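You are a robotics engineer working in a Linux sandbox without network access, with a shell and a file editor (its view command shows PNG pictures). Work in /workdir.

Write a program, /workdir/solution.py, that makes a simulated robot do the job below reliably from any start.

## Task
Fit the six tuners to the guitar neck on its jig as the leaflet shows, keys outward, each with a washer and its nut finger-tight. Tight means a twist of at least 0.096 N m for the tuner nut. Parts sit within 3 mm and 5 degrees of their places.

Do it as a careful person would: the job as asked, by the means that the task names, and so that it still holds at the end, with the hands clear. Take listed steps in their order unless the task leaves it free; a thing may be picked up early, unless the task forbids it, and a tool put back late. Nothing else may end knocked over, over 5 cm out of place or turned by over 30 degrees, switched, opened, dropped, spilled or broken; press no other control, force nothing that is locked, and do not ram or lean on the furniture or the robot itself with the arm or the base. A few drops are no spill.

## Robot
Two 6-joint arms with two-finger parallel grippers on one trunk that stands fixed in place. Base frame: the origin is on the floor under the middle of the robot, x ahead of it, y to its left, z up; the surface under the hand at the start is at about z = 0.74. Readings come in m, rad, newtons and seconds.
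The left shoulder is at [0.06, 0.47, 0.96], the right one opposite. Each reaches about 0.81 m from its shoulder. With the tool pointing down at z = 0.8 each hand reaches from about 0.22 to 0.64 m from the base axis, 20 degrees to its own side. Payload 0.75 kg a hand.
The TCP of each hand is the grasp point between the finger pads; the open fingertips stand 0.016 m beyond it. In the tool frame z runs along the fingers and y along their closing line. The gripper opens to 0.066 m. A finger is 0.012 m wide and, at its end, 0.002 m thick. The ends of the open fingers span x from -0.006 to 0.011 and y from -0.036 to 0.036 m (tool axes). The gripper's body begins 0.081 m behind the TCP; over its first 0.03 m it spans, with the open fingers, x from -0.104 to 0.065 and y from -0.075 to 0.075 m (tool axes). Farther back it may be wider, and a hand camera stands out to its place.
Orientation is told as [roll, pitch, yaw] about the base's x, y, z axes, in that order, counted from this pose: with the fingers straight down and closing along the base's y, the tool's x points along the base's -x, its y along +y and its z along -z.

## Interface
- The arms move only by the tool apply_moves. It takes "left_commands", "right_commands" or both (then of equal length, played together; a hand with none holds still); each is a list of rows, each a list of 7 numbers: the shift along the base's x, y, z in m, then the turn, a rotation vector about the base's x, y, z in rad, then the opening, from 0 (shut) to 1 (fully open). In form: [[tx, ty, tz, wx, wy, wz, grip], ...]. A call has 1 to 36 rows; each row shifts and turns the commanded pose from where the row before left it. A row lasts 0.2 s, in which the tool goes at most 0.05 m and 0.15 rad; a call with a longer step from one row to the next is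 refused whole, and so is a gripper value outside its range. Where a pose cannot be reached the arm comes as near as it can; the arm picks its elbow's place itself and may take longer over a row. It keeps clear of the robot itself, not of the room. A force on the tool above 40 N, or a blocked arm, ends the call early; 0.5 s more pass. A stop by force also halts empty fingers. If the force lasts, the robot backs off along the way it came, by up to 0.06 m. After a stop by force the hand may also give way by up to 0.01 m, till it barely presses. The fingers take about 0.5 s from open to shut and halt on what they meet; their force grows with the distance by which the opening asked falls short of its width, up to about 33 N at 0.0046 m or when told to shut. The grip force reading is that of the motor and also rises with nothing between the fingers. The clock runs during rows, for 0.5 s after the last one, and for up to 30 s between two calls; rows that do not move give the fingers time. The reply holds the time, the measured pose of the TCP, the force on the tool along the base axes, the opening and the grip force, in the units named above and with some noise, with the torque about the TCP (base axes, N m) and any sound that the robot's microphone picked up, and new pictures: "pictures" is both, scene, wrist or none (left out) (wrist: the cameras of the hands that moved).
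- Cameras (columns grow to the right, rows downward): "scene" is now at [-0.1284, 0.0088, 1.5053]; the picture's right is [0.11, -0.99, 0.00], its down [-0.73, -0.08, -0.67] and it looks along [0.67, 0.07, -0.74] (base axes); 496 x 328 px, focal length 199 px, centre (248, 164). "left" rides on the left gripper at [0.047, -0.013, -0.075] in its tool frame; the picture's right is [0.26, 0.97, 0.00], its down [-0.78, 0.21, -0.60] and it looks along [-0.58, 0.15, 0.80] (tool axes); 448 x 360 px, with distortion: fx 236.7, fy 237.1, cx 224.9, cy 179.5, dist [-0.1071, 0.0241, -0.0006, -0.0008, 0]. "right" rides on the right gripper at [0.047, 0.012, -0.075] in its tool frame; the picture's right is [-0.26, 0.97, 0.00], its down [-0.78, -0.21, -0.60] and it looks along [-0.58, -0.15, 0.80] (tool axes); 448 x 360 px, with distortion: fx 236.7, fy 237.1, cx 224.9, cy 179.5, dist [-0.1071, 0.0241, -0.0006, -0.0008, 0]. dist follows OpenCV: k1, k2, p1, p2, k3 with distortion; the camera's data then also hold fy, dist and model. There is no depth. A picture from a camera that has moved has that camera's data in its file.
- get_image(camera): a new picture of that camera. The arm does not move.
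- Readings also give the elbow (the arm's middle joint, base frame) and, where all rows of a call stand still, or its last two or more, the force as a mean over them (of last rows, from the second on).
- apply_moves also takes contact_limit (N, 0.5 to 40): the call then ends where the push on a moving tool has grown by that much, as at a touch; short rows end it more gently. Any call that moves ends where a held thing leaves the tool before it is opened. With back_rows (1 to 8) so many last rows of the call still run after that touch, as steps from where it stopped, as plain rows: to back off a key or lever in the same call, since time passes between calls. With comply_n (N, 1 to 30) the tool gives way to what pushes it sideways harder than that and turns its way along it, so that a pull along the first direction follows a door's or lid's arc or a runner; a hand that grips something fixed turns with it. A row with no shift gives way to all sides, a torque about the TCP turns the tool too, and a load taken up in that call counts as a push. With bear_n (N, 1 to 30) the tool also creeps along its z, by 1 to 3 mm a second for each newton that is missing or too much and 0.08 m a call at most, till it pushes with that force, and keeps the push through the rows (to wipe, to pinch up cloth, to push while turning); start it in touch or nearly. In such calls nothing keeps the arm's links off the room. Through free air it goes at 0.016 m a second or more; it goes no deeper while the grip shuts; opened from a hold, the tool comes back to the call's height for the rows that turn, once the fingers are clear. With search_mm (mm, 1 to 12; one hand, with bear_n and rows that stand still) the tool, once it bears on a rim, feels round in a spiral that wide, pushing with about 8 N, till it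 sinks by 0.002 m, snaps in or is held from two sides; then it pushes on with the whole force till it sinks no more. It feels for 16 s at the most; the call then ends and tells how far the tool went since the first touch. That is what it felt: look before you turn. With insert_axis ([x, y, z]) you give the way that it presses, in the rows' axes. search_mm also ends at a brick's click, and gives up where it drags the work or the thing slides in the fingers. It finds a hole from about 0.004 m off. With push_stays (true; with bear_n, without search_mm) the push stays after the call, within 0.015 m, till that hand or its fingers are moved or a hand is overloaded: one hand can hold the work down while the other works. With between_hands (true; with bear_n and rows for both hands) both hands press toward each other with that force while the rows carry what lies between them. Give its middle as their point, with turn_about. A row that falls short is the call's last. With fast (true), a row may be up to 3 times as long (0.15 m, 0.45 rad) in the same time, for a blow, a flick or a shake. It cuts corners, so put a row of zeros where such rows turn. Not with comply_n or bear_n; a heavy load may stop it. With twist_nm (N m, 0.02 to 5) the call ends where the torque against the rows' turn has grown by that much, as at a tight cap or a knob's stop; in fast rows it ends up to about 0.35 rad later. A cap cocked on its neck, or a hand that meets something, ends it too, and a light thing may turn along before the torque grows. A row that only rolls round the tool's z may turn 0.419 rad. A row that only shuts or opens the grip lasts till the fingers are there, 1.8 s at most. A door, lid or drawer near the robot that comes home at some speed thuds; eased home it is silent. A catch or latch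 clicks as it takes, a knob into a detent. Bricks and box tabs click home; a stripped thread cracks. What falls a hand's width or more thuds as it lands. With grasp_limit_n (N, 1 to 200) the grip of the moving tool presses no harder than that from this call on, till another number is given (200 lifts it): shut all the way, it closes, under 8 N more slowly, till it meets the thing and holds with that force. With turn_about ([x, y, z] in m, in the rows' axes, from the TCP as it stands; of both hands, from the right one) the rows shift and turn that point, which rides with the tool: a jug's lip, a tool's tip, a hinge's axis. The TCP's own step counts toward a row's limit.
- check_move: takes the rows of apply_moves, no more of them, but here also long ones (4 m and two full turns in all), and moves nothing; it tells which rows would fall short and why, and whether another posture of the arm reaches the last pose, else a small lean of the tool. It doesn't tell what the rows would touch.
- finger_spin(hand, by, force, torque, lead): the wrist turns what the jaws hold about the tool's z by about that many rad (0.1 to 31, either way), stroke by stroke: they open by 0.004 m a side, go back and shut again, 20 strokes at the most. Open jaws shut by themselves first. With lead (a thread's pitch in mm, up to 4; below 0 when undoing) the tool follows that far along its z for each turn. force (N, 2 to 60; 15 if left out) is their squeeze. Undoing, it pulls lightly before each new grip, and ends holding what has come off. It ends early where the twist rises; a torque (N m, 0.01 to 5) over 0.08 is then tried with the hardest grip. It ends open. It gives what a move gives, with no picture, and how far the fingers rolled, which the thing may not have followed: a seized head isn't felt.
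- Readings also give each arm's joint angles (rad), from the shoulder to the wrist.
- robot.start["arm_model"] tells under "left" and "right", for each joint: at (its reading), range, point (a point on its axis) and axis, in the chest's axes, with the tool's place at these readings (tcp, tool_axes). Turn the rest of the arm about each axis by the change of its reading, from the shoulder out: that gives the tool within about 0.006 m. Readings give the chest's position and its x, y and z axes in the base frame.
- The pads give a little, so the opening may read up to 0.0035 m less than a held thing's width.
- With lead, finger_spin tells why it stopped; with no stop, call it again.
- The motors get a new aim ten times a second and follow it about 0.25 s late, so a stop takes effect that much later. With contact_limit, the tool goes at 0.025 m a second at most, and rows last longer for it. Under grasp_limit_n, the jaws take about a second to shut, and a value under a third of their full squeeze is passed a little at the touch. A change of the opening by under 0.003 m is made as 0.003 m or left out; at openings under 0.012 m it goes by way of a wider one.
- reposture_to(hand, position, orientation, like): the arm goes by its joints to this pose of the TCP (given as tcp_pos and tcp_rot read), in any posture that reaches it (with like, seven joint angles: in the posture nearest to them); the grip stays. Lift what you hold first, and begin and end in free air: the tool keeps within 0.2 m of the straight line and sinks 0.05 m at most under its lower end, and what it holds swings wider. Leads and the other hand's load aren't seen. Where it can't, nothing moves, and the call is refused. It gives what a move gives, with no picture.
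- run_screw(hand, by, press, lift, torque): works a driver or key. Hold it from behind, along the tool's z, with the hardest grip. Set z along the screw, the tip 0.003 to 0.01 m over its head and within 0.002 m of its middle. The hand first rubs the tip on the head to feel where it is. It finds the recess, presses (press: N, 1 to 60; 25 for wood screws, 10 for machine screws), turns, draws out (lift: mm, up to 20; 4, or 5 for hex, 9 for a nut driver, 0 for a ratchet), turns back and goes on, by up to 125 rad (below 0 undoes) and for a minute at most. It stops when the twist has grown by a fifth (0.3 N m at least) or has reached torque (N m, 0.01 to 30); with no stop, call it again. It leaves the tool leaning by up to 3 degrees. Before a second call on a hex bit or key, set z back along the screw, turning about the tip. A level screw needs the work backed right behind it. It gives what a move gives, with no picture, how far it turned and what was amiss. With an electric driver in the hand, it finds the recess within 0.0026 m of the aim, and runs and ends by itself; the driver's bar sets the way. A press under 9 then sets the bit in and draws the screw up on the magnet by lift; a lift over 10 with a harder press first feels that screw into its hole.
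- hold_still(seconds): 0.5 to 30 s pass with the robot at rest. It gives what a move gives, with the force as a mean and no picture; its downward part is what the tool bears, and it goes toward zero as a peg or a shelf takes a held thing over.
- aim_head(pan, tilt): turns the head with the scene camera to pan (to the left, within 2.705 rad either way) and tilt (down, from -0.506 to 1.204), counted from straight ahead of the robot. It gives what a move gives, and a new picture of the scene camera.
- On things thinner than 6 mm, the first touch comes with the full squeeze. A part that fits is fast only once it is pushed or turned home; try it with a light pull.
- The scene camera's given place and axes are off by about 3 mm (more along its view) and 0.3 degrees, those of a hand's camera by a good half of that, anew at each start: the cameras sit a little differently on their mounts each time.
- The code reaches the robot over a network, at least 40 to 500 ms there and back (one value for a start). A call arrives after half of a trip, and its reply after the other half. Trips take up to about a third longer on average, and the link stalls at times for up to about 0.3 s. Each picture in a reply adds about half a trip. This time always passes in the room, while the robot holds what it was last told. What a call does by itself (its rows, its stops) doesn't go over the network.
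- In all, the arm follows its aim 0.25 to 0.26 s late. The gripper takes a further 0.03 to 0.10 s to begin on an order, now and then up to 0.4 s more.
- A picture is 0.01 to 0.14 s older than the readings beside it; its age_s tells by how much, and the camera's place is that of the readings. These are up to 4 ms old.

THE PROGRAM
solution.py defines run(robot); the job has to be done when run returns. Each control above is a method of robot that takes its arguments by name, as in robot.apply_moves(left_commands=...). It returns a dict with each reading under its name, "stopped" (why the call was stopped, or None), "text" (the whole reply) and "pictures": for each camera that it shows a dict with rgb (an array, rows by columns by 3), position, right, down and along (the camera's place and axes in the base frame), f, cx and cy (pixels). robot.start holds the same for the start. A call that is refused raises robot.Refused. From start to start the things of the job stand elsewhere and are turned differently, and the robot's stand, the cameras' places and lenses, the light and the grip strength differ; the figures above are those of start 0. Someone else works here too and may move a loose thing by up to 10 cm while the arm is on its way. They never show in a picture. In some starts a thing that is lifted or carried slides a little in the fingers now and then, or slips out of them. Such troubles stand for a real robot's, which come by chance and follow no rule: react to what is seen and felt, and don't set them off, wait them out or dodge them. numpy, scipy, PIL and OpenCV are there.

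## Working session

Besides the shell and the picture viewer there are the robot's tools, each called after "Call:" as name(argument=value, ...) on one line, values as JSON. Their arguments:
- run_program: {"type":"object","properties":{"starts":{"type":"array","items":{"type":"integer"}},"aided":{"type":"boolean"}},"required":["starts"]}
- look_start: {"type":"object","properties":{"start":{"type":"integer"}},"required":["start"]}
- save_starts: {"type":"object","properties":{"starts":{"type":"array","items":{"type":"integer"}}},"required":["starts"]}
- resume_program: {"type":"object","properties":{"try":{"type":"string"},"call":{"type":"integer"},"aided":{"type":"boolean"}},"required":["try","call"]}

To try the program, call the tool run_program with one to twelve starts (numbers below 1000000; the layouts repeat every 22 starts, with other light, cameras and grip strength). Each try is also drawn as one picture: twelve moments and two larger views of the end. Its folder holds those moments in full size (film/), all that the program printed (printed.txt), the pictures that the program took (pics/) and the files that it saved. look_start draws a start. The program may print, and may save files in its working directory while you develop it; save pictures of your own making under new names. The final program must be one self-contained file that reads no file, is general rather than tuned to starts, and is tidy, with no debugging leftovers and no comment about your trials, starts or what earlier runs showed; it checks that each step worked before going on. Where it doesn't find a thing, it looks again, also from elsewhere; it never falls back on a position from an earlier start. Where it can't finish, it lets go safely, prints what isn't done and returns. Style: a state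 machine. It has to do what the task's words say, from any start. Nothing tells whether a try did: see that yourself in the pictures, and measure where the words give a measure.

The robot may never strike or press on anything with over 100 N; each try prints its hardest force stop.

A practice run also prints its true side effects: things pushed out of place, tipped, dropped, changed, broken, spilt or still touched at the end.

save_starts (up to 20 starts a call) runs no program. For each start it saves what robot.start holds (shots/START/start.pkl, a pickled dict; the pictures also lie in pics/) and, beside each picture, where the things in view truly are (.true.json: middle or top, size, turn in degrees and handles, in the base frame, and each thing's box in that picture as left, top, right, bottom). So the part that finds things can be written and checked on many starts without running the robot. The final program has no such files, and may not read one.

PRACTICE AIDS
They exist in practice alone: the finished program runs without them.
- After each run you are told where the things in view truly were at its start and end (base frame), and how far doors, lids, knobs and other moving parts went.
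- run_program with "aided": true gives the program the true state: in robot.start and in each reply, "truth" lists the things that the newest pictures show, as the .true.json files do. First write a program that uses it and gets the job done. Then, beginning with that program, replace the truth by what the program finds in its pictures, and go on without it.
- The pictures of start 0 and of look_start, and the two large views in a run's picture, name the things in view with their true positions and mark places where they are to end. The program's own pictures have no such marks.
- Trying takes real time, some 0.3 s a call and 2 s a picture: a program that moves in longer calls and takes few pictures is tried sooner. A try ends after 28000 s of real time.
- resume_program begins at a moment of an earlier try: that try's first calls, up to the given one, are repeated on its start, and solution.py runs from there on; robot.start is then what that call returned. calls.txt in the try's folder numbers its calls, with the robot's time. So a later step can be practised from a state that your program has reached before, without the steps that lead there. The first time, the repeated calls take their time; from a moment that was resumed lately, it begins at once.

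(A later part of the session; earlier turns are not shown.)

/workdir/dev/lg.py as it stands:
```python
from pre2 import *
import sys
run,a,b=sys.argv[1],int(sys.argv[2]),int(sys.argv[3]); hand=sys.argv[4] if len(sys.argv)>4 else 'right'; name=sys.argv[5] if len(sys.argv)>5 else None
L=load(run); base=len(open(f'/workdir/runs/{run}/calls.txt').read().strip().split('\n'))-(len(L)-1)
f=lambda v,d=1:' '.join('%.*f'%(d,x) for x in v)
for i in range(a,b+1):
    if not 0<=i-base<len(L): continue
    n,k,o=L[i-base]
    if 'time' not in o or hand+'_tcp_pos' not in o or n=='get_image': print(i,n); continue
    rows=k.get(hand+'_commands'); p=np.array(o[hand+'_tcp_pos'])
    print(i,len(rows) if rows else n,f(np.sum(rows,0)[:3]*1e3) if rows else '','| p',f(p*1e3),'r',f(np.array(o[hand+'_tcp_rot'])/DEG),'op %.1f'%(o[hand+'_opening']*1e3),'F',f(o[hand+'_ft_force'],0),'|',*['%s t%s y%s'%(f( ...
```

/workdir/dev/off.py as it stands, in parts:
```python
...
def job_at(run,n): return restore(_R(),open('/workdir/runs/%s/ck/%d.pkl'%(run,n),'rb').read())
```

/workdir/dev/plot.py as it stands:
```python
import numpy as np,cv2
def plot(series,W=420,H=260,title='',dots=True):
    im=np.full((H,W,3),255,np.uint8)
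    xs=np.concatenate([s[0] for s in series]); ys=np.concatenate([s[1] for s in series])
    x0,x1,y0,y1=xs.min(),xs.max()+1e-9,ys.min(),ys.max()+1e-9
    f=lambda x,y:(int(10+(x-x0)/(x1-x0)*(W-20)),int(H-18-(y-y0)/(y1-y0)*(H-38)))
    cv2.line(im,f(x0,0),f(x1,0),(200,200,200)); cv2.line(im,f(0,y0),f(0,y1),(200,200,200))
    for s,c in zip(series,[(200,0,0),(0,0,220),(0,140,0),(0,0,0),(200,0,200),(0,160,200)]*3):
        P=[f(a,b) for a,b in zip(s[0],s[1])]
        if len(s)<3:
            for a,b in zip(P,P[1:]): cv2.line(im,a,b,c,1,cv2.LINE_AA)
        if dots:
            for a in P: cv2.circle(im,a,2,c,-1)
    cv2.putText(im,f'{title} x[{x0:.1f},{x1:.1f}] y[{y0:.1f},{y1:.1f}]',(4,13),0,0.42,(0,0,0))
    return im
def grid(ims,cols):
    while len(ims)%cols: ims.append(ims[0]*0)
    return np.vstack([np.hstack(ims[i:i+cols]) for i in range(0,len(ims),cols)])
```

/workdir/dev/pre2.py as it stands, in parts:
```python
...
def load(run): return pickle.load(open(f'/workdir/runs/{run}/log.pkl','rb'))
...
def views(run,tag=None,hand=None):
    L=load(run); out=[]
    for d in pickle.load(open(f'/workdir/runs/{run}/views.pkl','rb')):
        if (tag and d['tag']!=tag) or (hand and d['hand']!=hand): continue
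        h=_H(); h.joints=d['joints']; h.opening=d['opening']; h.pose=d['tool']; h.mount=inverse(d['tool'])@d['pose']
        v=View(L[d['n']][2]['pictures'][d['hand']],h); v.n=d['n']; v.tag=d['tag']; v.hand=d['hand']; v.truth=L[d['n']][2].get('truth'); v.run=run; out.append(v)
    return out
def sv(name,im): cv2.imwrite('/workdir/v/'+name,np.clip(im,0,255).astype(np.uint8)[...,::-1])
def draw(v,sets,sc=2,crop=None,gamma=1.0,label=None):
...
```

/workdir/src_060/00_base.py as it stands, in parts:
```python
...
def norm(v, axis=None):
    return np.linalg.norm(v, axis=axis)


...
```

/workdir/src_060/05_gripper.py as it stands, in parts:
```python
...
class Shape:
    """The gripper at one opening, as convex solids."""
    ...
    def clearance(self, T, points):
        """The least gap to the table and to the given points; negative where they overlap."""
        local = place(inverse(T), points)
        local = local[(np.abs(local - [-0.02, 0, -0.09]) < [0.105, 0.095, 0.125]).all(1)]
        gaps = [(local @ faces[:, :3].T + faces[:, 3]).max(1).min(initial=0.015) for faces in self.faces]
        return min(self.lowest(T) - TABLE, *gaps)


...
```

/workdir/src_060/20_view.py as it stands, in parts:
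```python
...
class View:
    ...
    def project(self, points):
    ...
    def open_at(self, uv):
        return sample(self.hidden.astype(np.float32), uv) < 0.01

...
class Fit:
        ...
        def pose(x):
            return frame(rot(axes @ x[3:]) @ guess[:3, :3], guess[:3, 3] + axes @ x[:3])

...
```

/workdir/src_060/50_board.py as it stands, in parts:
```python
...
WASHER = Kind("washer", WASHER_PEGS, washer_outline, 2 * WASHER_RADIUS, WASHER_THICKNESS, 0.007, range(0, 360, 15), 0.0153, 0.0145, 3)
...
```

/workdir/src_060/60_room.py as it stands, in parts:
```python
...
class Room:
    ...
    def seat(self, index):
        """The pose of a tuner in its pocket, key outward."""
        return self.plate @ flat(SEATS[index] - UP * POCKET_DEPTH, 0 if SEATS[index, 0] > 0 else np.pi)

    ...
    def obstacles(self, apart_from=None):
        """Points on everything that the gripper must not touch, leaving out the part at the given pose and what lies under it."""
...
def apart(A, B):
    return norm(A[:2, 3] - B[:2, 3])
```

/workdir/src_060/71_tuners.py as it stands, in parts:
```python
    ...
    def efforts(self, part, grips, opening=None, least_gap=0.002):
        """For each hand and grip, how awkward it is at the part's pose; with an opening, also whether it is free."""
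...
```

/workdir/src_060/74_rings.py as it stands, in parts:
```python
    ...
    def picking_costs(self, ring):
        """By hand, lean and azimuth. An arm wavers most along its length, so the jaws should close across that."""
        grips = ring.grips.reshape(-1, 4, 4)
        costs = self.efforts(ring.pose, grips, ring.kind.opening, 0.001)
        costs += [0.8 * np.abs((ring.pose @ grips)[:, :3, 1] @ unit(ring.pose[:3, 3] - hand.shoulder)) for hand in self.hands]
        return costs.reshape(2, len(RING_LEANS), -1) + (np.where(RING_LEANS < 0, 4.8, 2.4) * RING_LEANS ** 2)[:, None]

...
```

```bash
cd /workdir/dev; cat src/71_tuners.py
```

```text
    # ------------------------------------------------------------ tuners into the pockets

    def efforts(self, part, grips, opening=None, least_gap=0.002):
        """For each hand and grip, how awkward it is at the part's pose; with an opening, also whether it is free."""
        poses = part @ grips
        margins = np.array([np.minimum(hand.margin(poses), hand.margin(raised(poses, 0.06))) for hand in self.hands])
        costs = np.where(margins > 0.01, 0.15 / (0.05 + np.abs(margins)), np.inf)
        if opening:
            shape, obstacles = Shape(opening), self.room.obstacles(apart_from=part)
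            obstacles = obstacles[norm(obstacles - part[:3, 3], 1) < 0.26]
            for k in np.flatnonzero(np.isfinite(costs).any(0)):
                gap = shape.clearance(poses[k], obstacles)
                costs[:, k] += np.interp(gap - least_gap, [0, 0.004], [1, 0]) if gap > least_gap else np.inf
        return costs

    def free_places(self, part, gap):
        """Places on the bare table, amid the things that are known to stand on it, where this part could be set down."""
        room = self.room
        known = np.array([T[:2, 3] for T in (room.plate, room.neck, room.neck_place, room.board, *room.loose_tuners)] + room.used_spots)
        faces = ConvexHull(known).equations
        obstacles = room.obstacles(apart_from=part)[::3, :2]
        spots = [*lattice(steps(0.24, 0.72, 0.03), steps(-0.5, 0.2, 0.03), [0])[:, :2], part[:2, 3]]
        return [p for p in spots if (faces[:, :2] @ p + faces[:, 2]).max() < 0.01 and norm(obstacles - p, 1).min() > gap]

    def farthest_seat(self, done):
        return max(set(range(6)) - set(done), key=lambda k: norm(self.room.seat(k)[:3, 3] - self.right.shoulder))

    def seating_costs(self):
        """How awkward each hand and grip is at the pocket; grips that failed there count as worse."""
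        costs = self.efforts(self.room.seat(self.seat), TUNER_GRIPS, 0.024) + SEATING_COST
        for seat, hand, grip in self.failed_grips:
            if seat == self.seat:
                costs[self.hands.index(hand)] += [0.5 * (angle_between(G, grip) < 25 * DEG) for G in TUNER_GRIPS]
        return costs

    def detours(self, tuner, pick, seating):
        """Plans that set the tuner down where a grip that suits the pocket will do, or at least nearer to the arm."""
        def by_way_of(spot, opening=None):
            there = self.efforts(spot, TUNER_GRIPS, opening)
            onward = min((there + CARRYING_COST + seating).min(), 20 + 30 * norm(spot[:3, 3] - self.right.shoulder))
            return pick + there, REGRIP_COST + onward + 2 * apart(spot, tuner), tuner, spot

        spots = [flat([*p, TABLE], yaw) for p in self.free_places(tuner, 0.05) for yaw in np.arange(0, 360, 30) * DEG + p.sum() * 50]
        rough = sorted(map(by_way_of, spots), key=lambda plan: plan[0].min() + plan[1])
        return [by_way_of(plan[3], 0.032) for plan in rough[:24:3]]

    def adopt(self, plans, grips=TUNER_GRIPS):
        """Take the best of the plans: (costs by hand and grip, further cost, the tuner, where to set it down if at all)."""
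        plans = [plan for plan in plans if np.isfinite(plan[0].min())]
        if not plans:
            raise Trouble("no tuner can be reached")
        costs, _, self.tuner, self.spot = min(plans, key=lambda plan: plan[0].min() + plan[1])
        hand, grip = np.unravel_index(costs.argmin(), costs.shape)
        self.hand, self.grip = self.hands[hand], grips[grip]
        trace("plan", self.hand.name, self.tuner[:2, 3] * 1e3, "lean", TUNER_LEANS[grip] if grips is TUNER_GRIPS else "-", "az", TUNER_AZIMUTHS[grip], "cost", round(costs.min(), 2), "seat", self.seat, "spot", None if self.spot is None else self.spot[:2, 3] * 1e3)

    def choose_tuner(self):
        """Choose a tuner and a grip that puts it into the next pocket, or else a place from which that can be done."""
        room = self.room
        if not room.loose_tuners:
            return self.search_tuners
        self.seat = self.farthest_seat(room.seated)
        seating = self.seating_costs()
        for room.leaflet_shape in LEAFLET_SHAPES:
            picks = [self.efforts(T, TUNER_GRIPS, 0.032) + CARRYING_COST for T in room.loose_tuners]
            if np.isfinite(picks).any():
                break
        room.leaflet_shape = LEAFLET_SHAPES[0]
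        plans = [(pick + seating, 0, T, None) for pick, T in zip(picks, room.loose_tuners)]
        if min(plan[0].min() for plan in plans) > seating.min() + REGRIP_COST:
            for pick, T in zip(picks, room.loose_tuners):
                plans += self.detours(T, pick, seating)
        self.adopt(plans)
        return self.pick_tuner

    def forget(self, tuner):
        self.room.used_spots.append(tuner[:2, 3])
        self.room.loose_tuners = [T for T in self.room.loose_tuners if apart(T, tuner) > 0.018]

    def pick_tuner(self):
        room, hand, planned = self.room, self.hand, self.tuner
        view = self.look_at(place(planned, [0.012, 0, 0.01]), 0.17, [hand], asides=(0, 22))
        self.forget(planned)
        self.last_held = planned[:2, 3]
        self.note_tuners(view)
        tuner = min(room.loose_tuners, key=lambda T: apart(T, planned), default=None)
        if tuner is None or apart(tuner, planned) > 0.012 or angle_between(tuner, planned) > 10 * DEG:
            trace("tuner not at its place")
            return self.search_tuners
        hand.grip = 0.03 / FULL_OPENING
        hand.travel(raised(tuner @ self.grip, 0.03))
        good_view = (tuner @ self.grip @ hand.mount)[2, 2] < -0.4
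        if good_view:
            fit = Fit(hand.look(), whole_tuner_outline, tuner, spread(3, 0.3, 0.1, 5))
            trace("near", fit.count, round(fit.share, 2), (fit.pose[:3, 3] - tuner[:3, 3]) * 1e3)
            if fit.share < 0.45:
                return self.choose_tuner
            tuner = level(fit.pose, TABLE)
        self.forget(tuner)
        if not self.grip_tuner(tuner):
            return self.search_tuners
        if good_view:
            tuner = Fit(hand.look(), whole_tuner_outline, tuner, spread(2, 0.1, 0.5, 2), (4, 2.5, 1.5, 1.5)).pose
        self.hold("tuner", tuner, 0.003)
        self.tuner = level(tuner, TABLE)
        return self.seat_tuner if self.spot is None else self.set_tuner_down

    def grip_tuner(self, tuner):
        """Come down round the bush and shut the jaws; tells whether they hold it."""
        hand = self.hand
        hand.go(tuner @ self.grip, 0.008)
        trace("descent", hand.error(tuner @ self.grip, PINCH) * 1e3)
        if norm(hand.error(tuner @ self.grip, PINCH)[:2]) < 0.012:
            hand.settle(tuner @ self.grip, PINCH)
            hand.set_opening(0, grasp_limit_n=FULL_GRIP)
            if 0.0045 < hand.opening < 0.0105:
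                return True
        trace("bad grip", hand.opening)
        self.let_go(hand, 0.03)
        return False

    def hold(self, cargo, part, least_opening):
        self.cargo, self.held, self.least_opening = cargo, inverse(self.hand.pose) @ part, least_opening

    def let_go(self, hand, opening, rise=0.03):
        if self.cargo:
            self.cargo, self.last_held = None, self.hand.pose[:2, 3]
        hand.set_opening(opening)
        hand.go(raised(hand.pose, rise), 0.01)

    def carry(self, goal, height):
        self.hand.travel(goal, height)
        self.check_grip()

    def check_grip(self):
        if self.hand.opening < self.least_opening:
            raise Lost("a part slipped out of the fingers")

    def set_tuner_down(self):
        hand = self.hand
        goal = self.spot @ inverse(self.held)
        self.carry(raised(goal, 0.016), CLEAR_LEVEL + 0.02)
        hand.settle(raised(goal, 0.013), self.held[:3, 3], across=3 * MM, height=3 * MM, angle=2 * DEG)
        hand.touch_down(goal, self.held[:3, 3], 0.003)
        hand.ease()
        self.check_grip()
        self.room.loose_tuners.append(level(hand.pose @ self.held, TABLE))
        self.let_go(hand, 0.026)
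        return self.choose_tuner

    def lower(self, goal, depth, most, step=1.5 * MM):
        """Take the held part down in small steps until it is at the depth over its goal; gives the height reached."""
        for _ in range(most):
            error = self.hand.error(goal, self.held[:3, 3])
            if -error[2] < depth:
                break
            self.hand.nudge(np.r_[0.7 * error[:2], -step], self.held[:3, 3])
        return -self.hand.error(goal, self.held[:3, 3])[2]

    def seat_tuner(self):
        """Tip the tuner towards the pocket's corner that is nearest to the shoulder, and line it up by a picture of both."""
        room, hand = self.room, self.hand
        rim = raised(room.seat(self.seat), POCKET_DEPTH)
        self.inward = unit((hand.shoulder - rim[:3, 3]) * [1, 1, 0])
        tipped = rim @ frame(rot(np.cross(UP, np.sign(self.inward @ rim[:3, :3])) * TIP_IN))
        hover = UP * 0.010 - self.inward * 0.013
        self.carry(moved(tipped @ inverse(self.held), hover), CLEAR_LEVEL + 0.02)
        for turn in range(5):
            view = hand.look()
            if turn == 0:
                guesses = [hand.pose @ self.held @ flat((0, 0, 0), yaw * DEG) for yaw in (0, -8, 8)]
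                fit = best_fit(view, whole_tuner_outline, guesses, spread(0.5, 0.2, 0.4, 2.5))
                trace("in hand", fit.count, round(fit.share, 2), (inverse(guesses[0]) @ fit.pose)[:3, 3] * 1e3, rotvec((inverse(guesses[0]) @ fit.pose)[:3, :3]) / DEG)
                if fit.share < 0.42:
                    return self.withdraw_tuner
                if fit.share > 0.55 and fit.count > 35:
                    self.held = inverse(hand.pose) @ fit.pose
            self.goal = self.see_plate(view) @ inverse(room.plate) @ tipped @ inverse(self.held)
            twist = rotvec(self.goal[:3, :3] @ hand.pose[:3, :3].T)
            if abs(twist[2]) < 0.7 * DEG and norm(twist[:2]) < 1.3 * DEG:
                break
            hand.go(moved(self.goal, hover))
            self.check_grip()
        return self.slide_tuner

    def see_plate(self, view):
        return Fit(view, plate_outline, self.room.plate, spread(1, 1, 0.1, 0.1), (4, 3, 2, 1.5)).pose

    def slide_tuner(self):
        """Dip the low corner into the pocket and draw it gently along the rim until both walls hold it."""
        hand, foot, inward = self.hand, self.held[:3, 3], self.inward
        side, way = np.cross(UP, inward), inward - UP
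        hand.settle(moved(self.goal, UP * 0.009 - inward * 0.013), foot, across=1.5 * MM, height=1.5 * MM, angle=np.pi)
        for _ in range(2):
            hand.nudge(way * 2 * MM + 0.7 * side * (side @ hand.error(self.goal, foot)), foot)
        offsets = []
        for sway, strength in ((0, 0.6), (0, 1), *[(1, 1), (-1, 1)] * 5):
            hand.press((inward * DRAG_FORCE - UP * DRAG_WEIGHT) * strength + side * sway * SWAY_FORCE, foot, way + side * sway)
            offsets.append(-hand.error(self.goal, foot))
            if offsets[-1] @ inward > 0.006 or abs(offsets[-1] @ side) > 0.014:
                return self.withdraw_tuner
            if len(offsets) > 3 and norm((offsets[-1] - offsets[-2])[:2]) < 1.3 * MM and offsets[-1] @ inward > -0.004:
                break
        return self.right_tuner

    def right_tuner(self):
        """Press the tuner down into the corner and set it upright there."""
        hand, foot = self.hand, self.held[:3, 3]
        hand.press(self.inward * 0.6 - UP * 1.5, foot, -UP)
        push = hand.give(foot) @ (self.inward * 0.5 - UP * 2.5)
        upright = flat(place(hand.pose, foot), yaw_of(self.room.seat(self.seat))) @ inverse(self.held)
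        hand.follow([moved(T, push) for T in between(hand.pose, upright, 0.0008)])
        depth = hand.error(self.goal, foot)[2]
        hand.follow([moved(upright, -hand.error(upright, foot))], since=moved(upright, push))
        self.check_grip()
        trace("sunk %.1f" % (depth * 1e3))
        if depth < 1.5 * MM:
            return self.withdraw_tuner
        self.let_go(hand, 0.024)
        return self.check_tuner

    def withdraw_tuner(self):
        """A tuner that didn't go in has turned in the fingers, so it is set down and gripped afresh."""
        self.hand.go(raised(self.hand.pose, 0.014), 0.005)
        self.failed_grips.append((self.seat, self.hand, self.grip))
        self.spot = self.tuner
        return self.set_tuner_down

    def seat_in(self, view, index):
        return self.see_plate(view) @ inverse(self.room.plate) @ self.room.seat(index)

    def check_tuner(self):
        """Look at the tuner aslant and from above."""
        room, hand = self.room, self.hand
        room.seated.append(self.seat)
        hand.set_opening(0.045)
        views = [hand.look(), self.look_at(place(room.seat(self.seat), UP * 0.02), 0.14, [hand])]
        trace("truth", [(t['tilt'], t['foot_top_z']) for t in truths(self.robot, 'tuner') if apart(flat(t['centre']), room.seat(self.seat) @ flat([0.0145, 0, 0])) < 0.02])
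        if all([sits_flat(view, self.seat_in(view, self.seat)) for view in views]):
            return self.next_step
        self.failed_grips.append((self.seat, hand, self.grip))
        return self.take_tuner_out

    def check_tuners(self):
        """Make sure that no tuner has been disturbed before the neck goes on."""
        view = self.look_at(self.room.plate[:3, 3], 0.18)
        for self.seat in range(6):
            if not sits_flat(view, self.seat_in(view, self.seat)):
                near = self.look_at(place(self.room.seat(self.seat), UP * 0.02), 0.14)
                if not sits_flat(near, self.seat_in(near, self.seat)):
                    return self.take_tuner_out
        self.room.tuners_checked = True
        return self.find_neck

    def take_tuner_out(self):
        """See where a tuner stands askew in its pocket."""
        room = self.room
        view = self.look_at(place(room.seat(self.seat), UP * 0.02), 0.14)
        seat = self.seat_in(view, self.seat)
        shift, likeness = find_post(view, seat, 0.011)
        room.seated.remove(self.seat)
        trace("post", shift * 1e3, likeness)
        self.tuner, self.last_held = moved(seat, shift * 0.58 + UP * 0.002), seat[:2, 3]
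        return self.fetch_tuner if likeness > 0.25 else self.search_tuners

    def plan_righting(self, tuner):
        """Plan to take a lying tuner from above and to tip it up so far that it drops onto its base."""
        post, bush = tuner[:3, 2], place(tuner, UP * 0.027)
        tips = np.r_[bush[:2], max(bush[2] - 0.006, self.room.ground(flat(bush), 0.018) + 0.0015)]
        along = np.arctan2(post[1], post[0])
        grips = inverse(tuner) @ np.array([tips_at(tips, along + turn, side * lean * DEG)
                                           for turn, side in ((0, 1), (np.pi, -1)) for lean in range(0, 50, 6)])
        picks, shape = self.efforts(tuner, grips, 0.022, 0.001), Shape(0.026)
        spots = [flat([*p, TABLE], yaw) for p in self.free_places(tuner, 0.05) for yaw in np.arange(0, 360, 30) * DEG + p.sum() * 50]
        plans = []
        for tilt in np.array([0, 10, 20, 28]) * DEG:
            rest = resting(rot(unit(np.cross(post, UP)) * (tilt_of(tuner) - tilt)) @ tuner[:3, :3])
            costs = picks + [0 if shape.lowest(rest @ G) > 0.006 else np.inf for G in grips]
            if np.isfinite(costs.min()):
                rough = sorted(spots, key=lambda spot: (costs + self.efforts(spot @ rest, grips)).min() + 2 * apart(spot, tuner))
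                plans += [(costs + self.efforts(spot @ rest, grips, 0.03), 8 * tilt ** 2, tuner, spot @ rest) for spot in rough[:90:3]]
        self.adopt(plans, grips)

    def fetch_tuner(self):
        """Grip a tuner that stands askew or has fallen over, to set it upright on the table."""
        tuner, self.seat = self.tuner, self.farthest_seat(self.room.seated)
        self.failed_strays.append(tuner)
        if tilt_of(tuner) > 50 * DEG:
            self.plan_righting(tuner)
        else:
            self.adopt(self.detours(tuner, self.efforts(tuner, TUNER_GRIPS, 0.026) + 3 * CARRYING_COST, self.seating_costs()))
        hand = self.take(self.hand)
        hand.grip = 0.023 / FULL_OPENING
        hand.travel(raised(tuner @ self.grip, 0.03))
        if not self.grip_tuner(tuner):
            return self.search_tuners
        self.failed_strays.pop()
        self.hold("tuner", tuner, 0.003)
        hand.go(raised(hand.pose, 0.014), 0.005)
        return self.set_tuner_down
```

```bash
cd /workdir/dev; python3 lg.py 060_start104 310 316 right | cut -c1-110; python3 lg.py 060_start104 140 144 right | cut -c1-110; grep -A7 "pick_tuner \[30" ../runs/060_start104/out.txt | cut -c1-120 | head -7; grep -c "left the tool;" ../runs/0[56]*_start*/out.txt | awk -F: '{s+=$2/2} END{print s}'
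```

```text
310 1 -2.1 -0.7 1.0 | p 621.1 -97.5 775.7 r 3.7 -35.1 44.7 op 30.1 F 7 4 -0 |
311 1 3.1 -6.8 -2.5 | p 619.0 -98.6 771.8 r 4.0 -34.8 44.8 op 30.1 F 9 6 -1 |
312 1 2.2 1.0 -0.2 | p 619.7 -99.4 772.6 r 4.0 -34.8 44.7 op 30.1 F -12 -5 2 |
313 1 -3.2 7.1 2.4 | p 619.3 -97.7 773.7 r 3.8 -34.8 44.6 op 30.1 F -11 -6 2 |
314 1 3.7 -6.4 -3.3 | p 620.8 -98.6 774.6 r 3.9 -35.0 44.7 op 30.1 F -11 -5 3 |
315 1 0.0 0.0 0.0 | p 621.1 -98.7 774.9 r 4.0 -35.1 44.8 op 8.0 F -8 -3 2 |
316 33 -118.9 -92.1 5.2 | p 600.1 -103.3 851.2 r 7.1 -28.7 35.8 op 0.0 F -9 -5 -1 |
140 32 -30.9 -309.3 -41.8 | p 448.9 -298.0 801.9 r 1.9 -27.3 119.7 op 4.6 F -3 -2 16 |
141 1 -2.3 7.1 -9.4 | p 449.6 -296.3 797.4 r 1.6 -27.3 119.3 op 5.0 F -2 -5 22 |
142 1 -0.9 1.0 -5.3 | p 450.3 -295.9 797.0 r 1.4 -27.3 119.3 op 5.0 F -1 -5 27 |
143 1 -1.6 0.5 -4.9 | p 451.3 -295.0 796.7 r 0.9 -27.4 119.4 op 5.1 F -5 -7 34 |
144 1 -2.6 -0.4 -4.6 | p 451.7 -293.9 796.5 r 0.5 -27.8 119.4 op 4.6 F -3 -0 1 |
78
```

```bash
cd /workdir/dev; python3 - <<'E'
import glob,re,collections
C=collections.Counter(); ex=collections.defaultdict(list); V=collections.Counter()
for f in sorted(glob.glob('/workdir/runs/0[56]*_start*/out.txt')):
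    st=None
    for l in open(f):
        m=re.match(r'== (\w+) \[(\d+)',l)
        if m: st=m.group(1); V[st]+=1
        if l.startswith('!! TROUBLE'):
            k=(st,l.split()[2],' '.join(l.split()[3:6])); C[k]+=1; ex[k].append(f.split('/')[3].replace('_start','/')+':'+l.split()[-1])
for k,n in C.most_common(): print(k,n,'of',V[k[0]],ex[k][-3:])
E
```

```text
('fetch_tuner', 'Trouble', 'no tuner can') 98 of 132 ['058/63:289', '058/63:293', '060/104:346']
('choose_ring', 'Trouble', 'no washer is') 90 of 595 ['053/4:583', '053/4:587', '053/4:591']
('plan_strokes', 'Trouble', 'no hand can') 39 of 208 ['059/79:2007', '059/79:2007', '059/79:2007']
('search_tuners', 'Trouble', 'no more tuners') 25 of 286 ['057/24:1089', '057/24:1133', '057/24:1177']
('choose_tuner', 'Trouble', 'no tuner can') 17 of 1015 ['059/85:369', '059/85:369', '059/85:369']
('search_ring', 'Trouble', 'a washer is') 14 of 59 ['057/35:1295', '057/37:817', '057/37:1135']
('plan_ring', 'Trouble', 'no hand can') 13 of 90 ['053/2:441', '053/2:448', '053/2:455']
('choose_tuner', 'a', 'part slipped out') 13 of 1015 ['056/15:390', '056/17:182', '056/6:312']
('check_washer', 'Trouble', 'a washer is') 11 of 241 ['053/18:692', '053/3:936', '053/4:543']
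('find_neck', 'Trouble', 'the neck or') 11 of 123 ['058/58:568', '058/58:584', '058/58:600']
('choose_ring', 'Trouble', 'no hand can') 11 of 595 ['060/85:753', '060/85:753', '060/85:753']
('place_ring', 'Lost', 'a part slipped') 7 of 413 ['059/73:497', '060/100:383', '060/85:517']
('grip_nut', 'Lost', 'a part slipped') 6 of 3035 ['060/90:2007', '060/91:1143', '060/91:1964']
('choose_tuner', 'the', 'hand met something') 4 of 1015 ['056/9:92', '056/9:105', '056/9:118']
('slide_tuner', 'Lost', 'a part slipped') 3 of 764 ['050/0:[262]', '050/11:[429]', '050/11:[520]']
('slide_tuner', 'Trouble', 'the hand met') 3 of 764 ['050/13:[331]', '050/2:[62]', '058/44:161']
('seat_tuner', 'Trouble', 'the hand met') 3 of 817 ['050/2:[257]', '050/2:[301]', '050/2:[364]']
('fetch_tuner', 'Trouble', 'the hand met') 3 of 132 ['058/55:842', '058/55:856', '059/77:448']
('seat_tuner', 'Lost', 'a part slipped') 2 of 817 ['053/14:50', '057/24:81']
('seat_tuner', 'Lost', 'dropped 72') 2 of 817 ['058/44:72', '058/61:72']
('set_tuner_down', 'Lost', 'a part slipped') 2 of 321 ['060/104:316', '060/94:558']
('choose_tuner', 'high', '<= 0 278') 1 of 1015 ['056/17:278']
('carry_neck', 'Lost', 'a part slipped') 1 of 57 ['057/24:755']
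('take_tuner_out', 'Trouble', 'no tuner can') 1 of 26 ['057/24:780']
('pick_neck', 'Trouble', 'the hand met') 1 of 58 ['057/34:300']
('press_washer', 'Trouble', 'the hand met') 1 of 187 ['057/35:481']
('seat_tuner', 'Lost', 'dropped 92') 1 of 817 ['058/44:92']
('seat_tuner', 'Lost', 'dropped 70') 1 of 817 ['058/45:70']
('seat_tuner', 'Lost', 'dropped 87') 1 of 817 ['058/45:87']
('carry_neck', 'Lost', 'dropped 522') 1 of 57 ['058/45:522']
('set_neck_down', 'Trouble', 'the hand met') 1 of 6 ['058/45:542']
('seat_tuner', 'Lost', 'dropped 86') 1 of 817 ['058/46:86']
('seat_tuner', 'Lost', 'dropped 251') 1 of 817 ['058/46:251']
('seat_tuner', 'Lost', 'dropped 48') 1 of 817 ['058/47:48']
('seat_tuner', 'Lost', 'dropped 74') 1 of 817 ['058/47:74']
('seat_tuner', 'Lost', 'dropped 67') 1 of 817 ['058/48:67']
('seat_tuner', 'Lost', 'dropped 79') 1 of 817 ['058/48:79']
('carry_neck', 'Lost', 'dropped 331') 1 of 57 ['058/48:331']
('seat_tuner', 'Lost', 'dropped 50') 1 of 817 ['058/51:50']
('seat_tuner', 'Lost', 'dropped 66') 1 of 817 ['058/51:66']
('seat_tuner', 'Lost', 'dropped 76') 1 of 817 ['058/52:76']
('seat_tuner', 'Lost', 'dropped 193') 1 of 817 ['058/52:193']
('seat_tuner', 'Lost', 'dropped 51') 1 of 817 ['058/55:51']
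('seat_tuner', 'Lost', 'dropped 71') 1 of 817 ['058/55:71']
('carry_neck', 'Lost', 'dropped 406') 1 of 57 ['058/55:406']
('seat_tuner', 'Lost', 'dropped 47') 1 of 817 ['058/58:47']
('seat_tuner', 'Lost', 'dropped 88') 1 of 817 ['058/58:88']
('carry_neck', 'Lost', 'dropped 437') 1 of 57 ['058/58:437']
('seat_tuner', 'Lost', 'dropped 55') 1 of 817 ['058/61:55']
('seat_tuner', 'Lost', 'dropped 65') 1 of 817 ['058/62:65']
('seat_tuner', 'Lost', 'dropped 81') 1 of 817 ['058/62:81']
('seat_tuner', 'Lost', 'dropped 69') 1 of 817 ['058/63:69']
('seat_tuner', 'Lost', 'dropped 89') 1 of 817 ['058/63:89']
('set_tuner_down', 'Trouble', 'the hand met') 1 of 321 ['060/104:144']
('recover', 'Lost', 'a part slipped') 1 of 393 ['060/85:518']
```

```bash
cd /workdir/dev; python3 - <<'E'
import glob,re,collections,numpy as np
R=[];B=collections.Counter()
for f in sorted(glob.glob('/workdir/runs/05[7-9]_start*/out.txt')+glob.glob('/workdir/runs/060_start*/out.txt')):
    lines=open(f).read().split('\n')
    for i,l in enumerate(lines):
        m=re.match(r'nut (\d+) ([\d.]+) \[(.*?)\] (-?\d+) expected ([\d.]+) \[\(\[(.*?)\]',l)
        if m and '060_start91' not in f: R.append((float(m.group(2)),float(m.group(3).split()[2]),float(m.group(5)),(float(m.group(6).split(',')[2])-0.783)*1e3+33.95))
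        m=re.match(r'before \[\(\[(.*?)\], (\d+)',l)
        if m: B[(m.group(1).split(',')[2],int(m.group(2))//5*5)]+=1
R=np.array(R); bad=np.abs(R[:,1]-R[:,3])>2.5
print(len(R),'bad fits share',np.sort(R[bad,0])[-12:],bad.sum())
hi=R[:,3]>37.5; print('high nuts share pct',np.percentile(R[hi,0],[0,2,5,10,50]),hi.sum()); print('low',np.percentile(R[~hi,0],[0,5,25,50,90]))
m=R[:,3]-R[:,2]>3; print('higher than expected',m.sum(),R[m][:8])
print(sorted(B.items()))
E
```

```text
482 bad fits share [0.48 0.48 0.49 0.51 0.53 0.54 0.64 0.68 0.75 0.77 0.78 0.81] 37
high nuts share pct [0.69   0.7752 0.79   0.8    0.88  ] 127
low [0.39  0.427 0.625 0.76  0.89 ]
higher than expected 0 []
[((' 0.779', 0), 139), ((' 0.78', 0), 1), ((' 0.783', 25), 25), ((' 0.783', 30), 20), ((' 0.786', 80), 1)]
```

```bash
cd /workdir/dev; cat > g2.py <<'E'
from pre2 import *
import os
out=[]
for d in sorted(glob.glob('/workdir/runs/0[456]*_start*')):
    run=os.path.basename(d)
    if not os.path.exists(d+'/views.pkl') or not os.path.exists(d+'/log.pkl'): continue
    try: V=views(run)
    except Exception as e: continue
    L=load(run)
    for v in V:
        if v.tag not in ('check_washer','search_ring','press_washer'): continue
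        for t in v.truth or L[v.n-1][2].get('truth') or []:
            if t['name']=='fibre washer' and t['centre'][2]<0.79 and norm(t['centre']-v.tool[:3,3])<0.06 and (t['tilt']>8 or (v.tag=='check_washer' and run[:3] in('059','060') and norm((t['centre']-v.tool[:3,3])[:2])<0.02)):
                out.append((run,v.n,v.tag,t['centre'],t['tilt'],v))
pickle.dump([(*o[:5],vars(o[5])) for o in out],open('cocked.pkl','wb'))
import collections
print(collections.Counter((o[2],round(o[3][2],3),o[4]//10*10) for o in out))
E
timeout 550 python3 g2.py 2>&1 | tail -3 | cut -c1-900; sed -n '/^class Fit/,/^def best_fit/p' src/20_view.py; grep -A12 "^def best_fit" src/20_view.py
```

```text
class Fit:
    """The pose at which a thing's outline matches a picture, near a guess with the given spread along `axes`."""

    def __init__(self, view, outline, guess, spread, radii=(6, 4, 2.5, 1.5), axes=np.eye(3)):
        x = np.zeros(6)

        def pose(x):
            return frame(rot(axes @ x[3:]) @ guess[:3, :3], guess[:3, 3] + axes @ x[:3])

        def misses(x):
            return ((view.project(place(pose(x), points)) - hits) * across).sum(1)

        for radius in radii:
            found = [edges.measure(view, pose(x), radius) for edges in outline(view, pose(x))]
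            points, hits, across, weights = (np.concatenate([f[k] for f in found]) for k in range(4))
            scale = max(0.4, radius / 4)
            for _ in range(4):
                miss = misses(x)
                J = np.stack([(misses(x + 1e-6 * e) - miss) / 1e-6 for e in np.eye(6)], 1)
                w = weights / (1 + (miss / scale) ** 2) / (2 * scale) ** 2
                information = J.T @ (J * w[:, None])
                x = x - np.linalg.solve(information + np.diag(spread ** -2), J.T @ (w * miss) + x / spread ** 2)
        self.pose = pose(x)
        self.count = int((np.abs(misses(x)) < 0.8).sum())
        self.share = self.count / max(sum(f[4] for f in found), 1)


def best_fit(view, outline, guesses, freedom, axes=np.eye(3)):
def best_fit(view, outline, guesses, freedom, axes=np.eye(3)):
    return max((Fit(view, outline, guess, freedom, (3, 2, 1.5, 1.5), axes) for guess in guesses), key=lambda fit: fit.count)


def around(guess, reach, step=1.5 * MM):
    """The guess shifted level over a round grid."""
    shifts = lattice(*[np.arange(-(reach // step), reach // step + 1) * step] * 2, [0])
    return [moved(guess, shift) for shift in shifts if norm(shift) < reach + step / 2]


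def spread(across, height, tilt, yaw):
    return np.array([across * MM, across * MM, height * MM, tilt * DEG, tilt * DEG, yaw * DEG])
```

```bash
cd /workdir/dev; cat > g3.py <<'E'
from pre2 import *
import time
keep={}
for run,c,a,b in (('060_start100',[0.546,-0.155,0.759],383,546),('060_start94',[0.52,-0.111,0.76],778,1305),('060_start85',[0.419,0.062,0.786],517,754)):
    t=time.time(); V=[v for v in views(run) if a<=v.n<=b]
    V=[v for v in V if (np.abs(v.project(np.array(c))-[224,180])<[200,150]).all() and norm(v.eye-c)<0.22 and v.open_at(v.project(np.array([c])))[0]]
    V.sort(key=lambda v:norm(v.eye-c)); keep[run]=(c,[vars(v) for v in V[:10]]); print(run,len(V),time.time()-t,[v.n for v in V[:10]])
    keep[run+'im']=np.hstack([draw(v,[],5,crop=(c,25)) for v in (V+V)[:5]])
sv('a.png',np.vstack([keep.pop(k) for k in list(keep) if k.endswith('im')]))
pickle.dump(keep,open('lean.pkl','wb'))
E
timeout 200 python3 g3.py
```

```text
060_start100 12 0.9577155113220215 [459, 481, 501, 428, 444, 507, 392, 533, 396, 402]
060_start94 19 1.619114637374878 [1080, 1084, 1280, 1164, 966, 1292, 1154, 1186, 1258, 1238]
060_start85 17 0.8052897453308105 [725, 718, 676, 670, 751, 697, 522, 626, 630, 540]
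```

View /workdir/v/a.png

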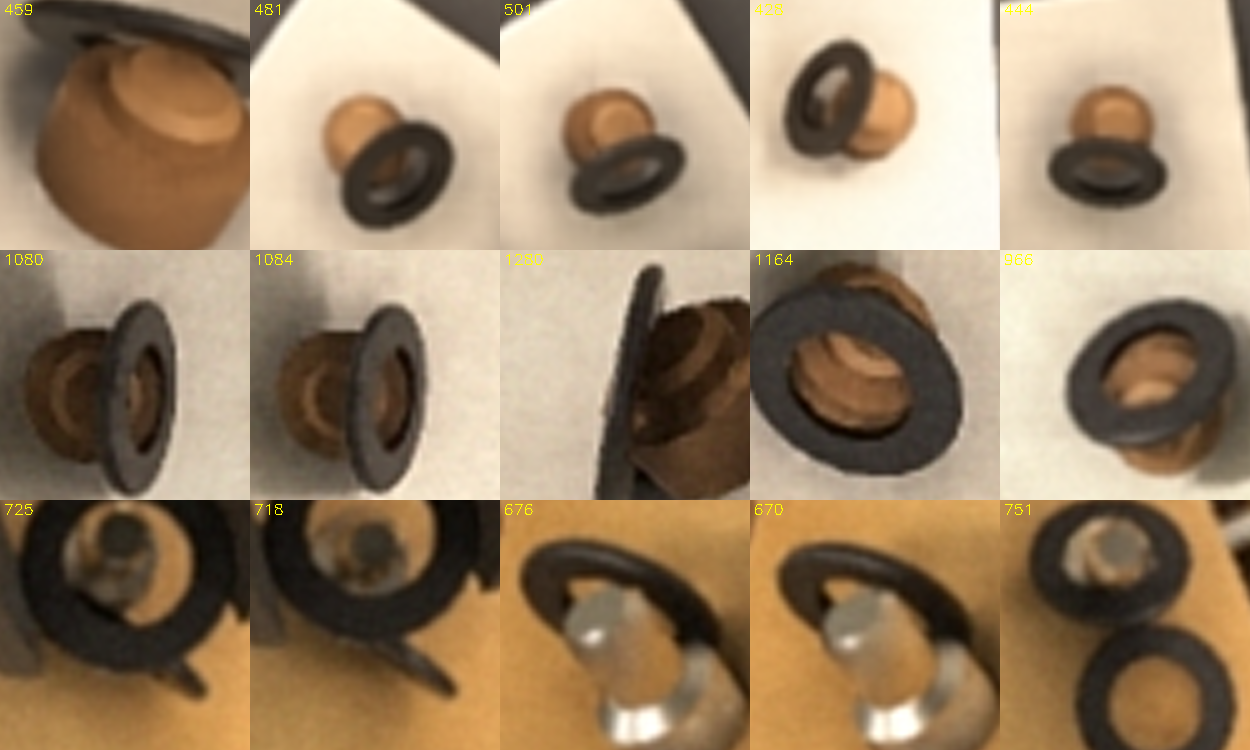

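```bash
cd /workdir/dev; cat off.py | head -20; grep -n "^def \|^class \|    def " src/00_base.py src/05_gripper.py src/20_view.py | cut -d: -f3- | cut -c1-110 | tr '\n' ';' | cut -c1-3000; echo; grep -A7 "^def tips_at\|^def tips_on" src/*.py | cut -d- -f2- | cut -c1-150; tail -32 ../runs/060_start85/out.txt | cut -c1-120 | head -12
```

```text
# offline restore of a checkpoint
import glob,pickle,sys
exec(''.join(open(_f).read() for _f in sorted(glob.glob('/workdir/dev/src/*.py')))+open('/workdir/dev/devtail.py').read())
from plot import plot,grid
class _R:
    n=0; log=[]
def job_at(run,n): return restore(_R(),open('/workdir/runs/%s/ck/%d.pkl'%(run,n),'rb').read())
class Trouble(Exception):;class Lost(Trouble):;def norm(v, axis=None):;def unit(v):;def wrap(angle, period=2 * np.pi):;def rot_z(a):;def rot_y(a):;def rot(vector):;def rotvec(matrix):;def frame(R=np.eye(3), p=(0, 0, 0)):;def flat(p, yaw=0.0):;def inverse(T):;def place(T, points):;def moved(T, shift):;def raised(T, height):;def turned(T, R, about):;def yaw_of(T):;def heading(T):;def tilt_of(T):;def angle_between(A, B):;def between(start, goal, step=0.02):;def attitude(yaw, lean):;def tool_at(point, R, held=(0, 0, 0)):;def rectangle(x0, x1, y0, y1):;def circle(centre, radius, count):;def polygon(corners, z, spacing, trim=0.12):;def joined(parts):;def prism(corners, z0, z1):;def cylinder(radius, z0, z1):;def lattice(xs, ys, zs):;def steps(low, high, step):;def tips_at(point, yaw, lean):;def tips_on(point, yaw, lean):;def finger_hull(side, opening):;class Shape:;    def __init__(self, opening):;    def lowest(self, T):;    def clearance(self, T, points):;def camera_pose(picture):;def sample(image, uv):;class View:;    def __init__(self, picture, hand=None):;    def eye(self):;    def project(self, points):;    def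 at_height(self, uv, z):;    def silhouette(self, points, margin=0):;    def hide(self, points, margin=0):;    def open_at(self, uv):;    def plan(self, image, T, half, step):;class Edges:;    def __init__(self, image, points, tangents, normals, step, weight=1.0, check=None):;    def measure(self, view, T, radius):;class Fit:;    def __init__(self, view, outline, guess, spread, radii=(6, 4, 2.5, 1.5), axes=np.eye(3)):;        def pose(x):;        def misses(x):;def best_fit(view, outline, guesses, freedom, axes=np.eye(3)):;def around(guess, reach, step=1.5 * MM):;def spread(across, height, tilt, yaw):;def facing(view, T, points, normals):;class Pattern:;    def __init__(self, step, *layers):;    def search(self, view, image, guess, reach, yaws):;def grown(corners, margin):;def disc(centre, radius):;def level(T, z):;

src/05_gripper.py:def tips_at(point, yaw, lean):
    """The tool pose with the pads either side of the upright through the point, and the fingers' lowest corner level with it."""
    return tool_at(point + UP * 0.006 * (np.cos(lean) + abs(np.sin(lean))), attitude(yaw, lean), PAD)


src/05_gripper.py:def tips_on(point, yaw, lean):
    """The tool pose with the lowest half millimetre of the fingertips either side of the point."""
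    inset = min(0.0006 / max(abs(np.tan(lean)), 1e-3), 0.006) * (-1 if lean < 0 else 1)
    return tool_at(point + rot_z(yaw)[:, 0] * inset, attitude(yaw, lean), [TIP_X[int(lean < 0)], 0, TIP_Z])


def finger_hull(side, opening):
    half = opening / 2
== recover [753]
== next_step [753]
== choose_ring [753]
!! TROUBLE Trouble no hand can bring a washer to its post 753
== recover [753]
== next_step [753]
== choose_ring [753]
!! TROUBLE Trouble no hand can bring a washer to its post 753
== recover [753]
== next_step [753]
== choose_ring [753]
!! TROUBLE Trouble no hand can bring a washer to its post 753
```

```bash
cd /workdir/dev; grep -A8 "^def sample\|    def open_at\|    def hide" src/20_view.py | grep -v '^$' | cut -c1-140 | head -26; python3 - <<'E'
exec(open('off.py').read())
job,name=job_at('060_start85',753); room=job.room
r=[r for r in room.rings if r.kind is WASHER]; print([(x.peg,x.pose[:3,3]*1e3) for x in r], room.washers, [ (room.seat(k)[:2,3]*1e3).round() for k in range(6)])
ring=r[-1]; job.kind=WASHER
c=job.picking_costs(ring); print(np.isfinite(c).sum(2))
grips=ring.grips.reshape(-1,4,4); c0=job.efforts(ring.pose,grips); ob=room.obstacles(apart_from=ring.pose); sh=Shape(WASHER.opening)
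g=[(round(sh.clearance(ring.pose@grips[k],ob)*1e3,1),k//24,k%24) for k in np.flatnonzero(np.isfinite(c0).any(0))]; print(sorted(g)[::-1][:5], room.neck[2,3], apart(ring.pose,room.plate))
E
```

```text
def sample(image, uv):
    if image.ndim == 3:
        return np.stack([sample(channel, uv) for channel in cv2.split(image)], -1)
    return map_coordinates(image, [uv[..., 1], uv[..., 0]], order=1, cval=np.nan)
class View:
    """A picture together with its camera's pose and lens."""
--
    def hide(self, points, margin=0):
        """Leave out the part of the picture that a convex body covers."""
        self.hidden |= self.silhouette(points, margin)
    def open_at(self, uv):
        return sample(self.hidden.astype(np.float32), uv) < 0.01
    def plan(self, image, T, half, step):
        """The image as seen from above on the xy plane of T; NaN where it is hidden."""
        xs, ys = (np.arange(-round(h / step), round(h / step) + 1) * step for h in half)
        grid = np.stack(np.meshgrid(xs, ys, [0.0], indexing="ij"), -1)[:, :, 0]
        uv = self.project(place(T, grid))
        return np.where(self.open_at(uv), sample(image, uv), np.nan)
[(None, array([709.9 , -51.71, 741.6 ]))] [5, 3, 4, 2, 1] [array([468.,  55.]), array([418.,  55.]), array([468.,  17.]), array([418.,  17.]), array([468., -21.]), array([418., -21.])]
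[[0 0 0 0 0 0 0 0 0 0 0 0]
 [0 0 0 0 0 0 0 0 0 0 0 0]]
[] 0.778 0.27586469570611566
```

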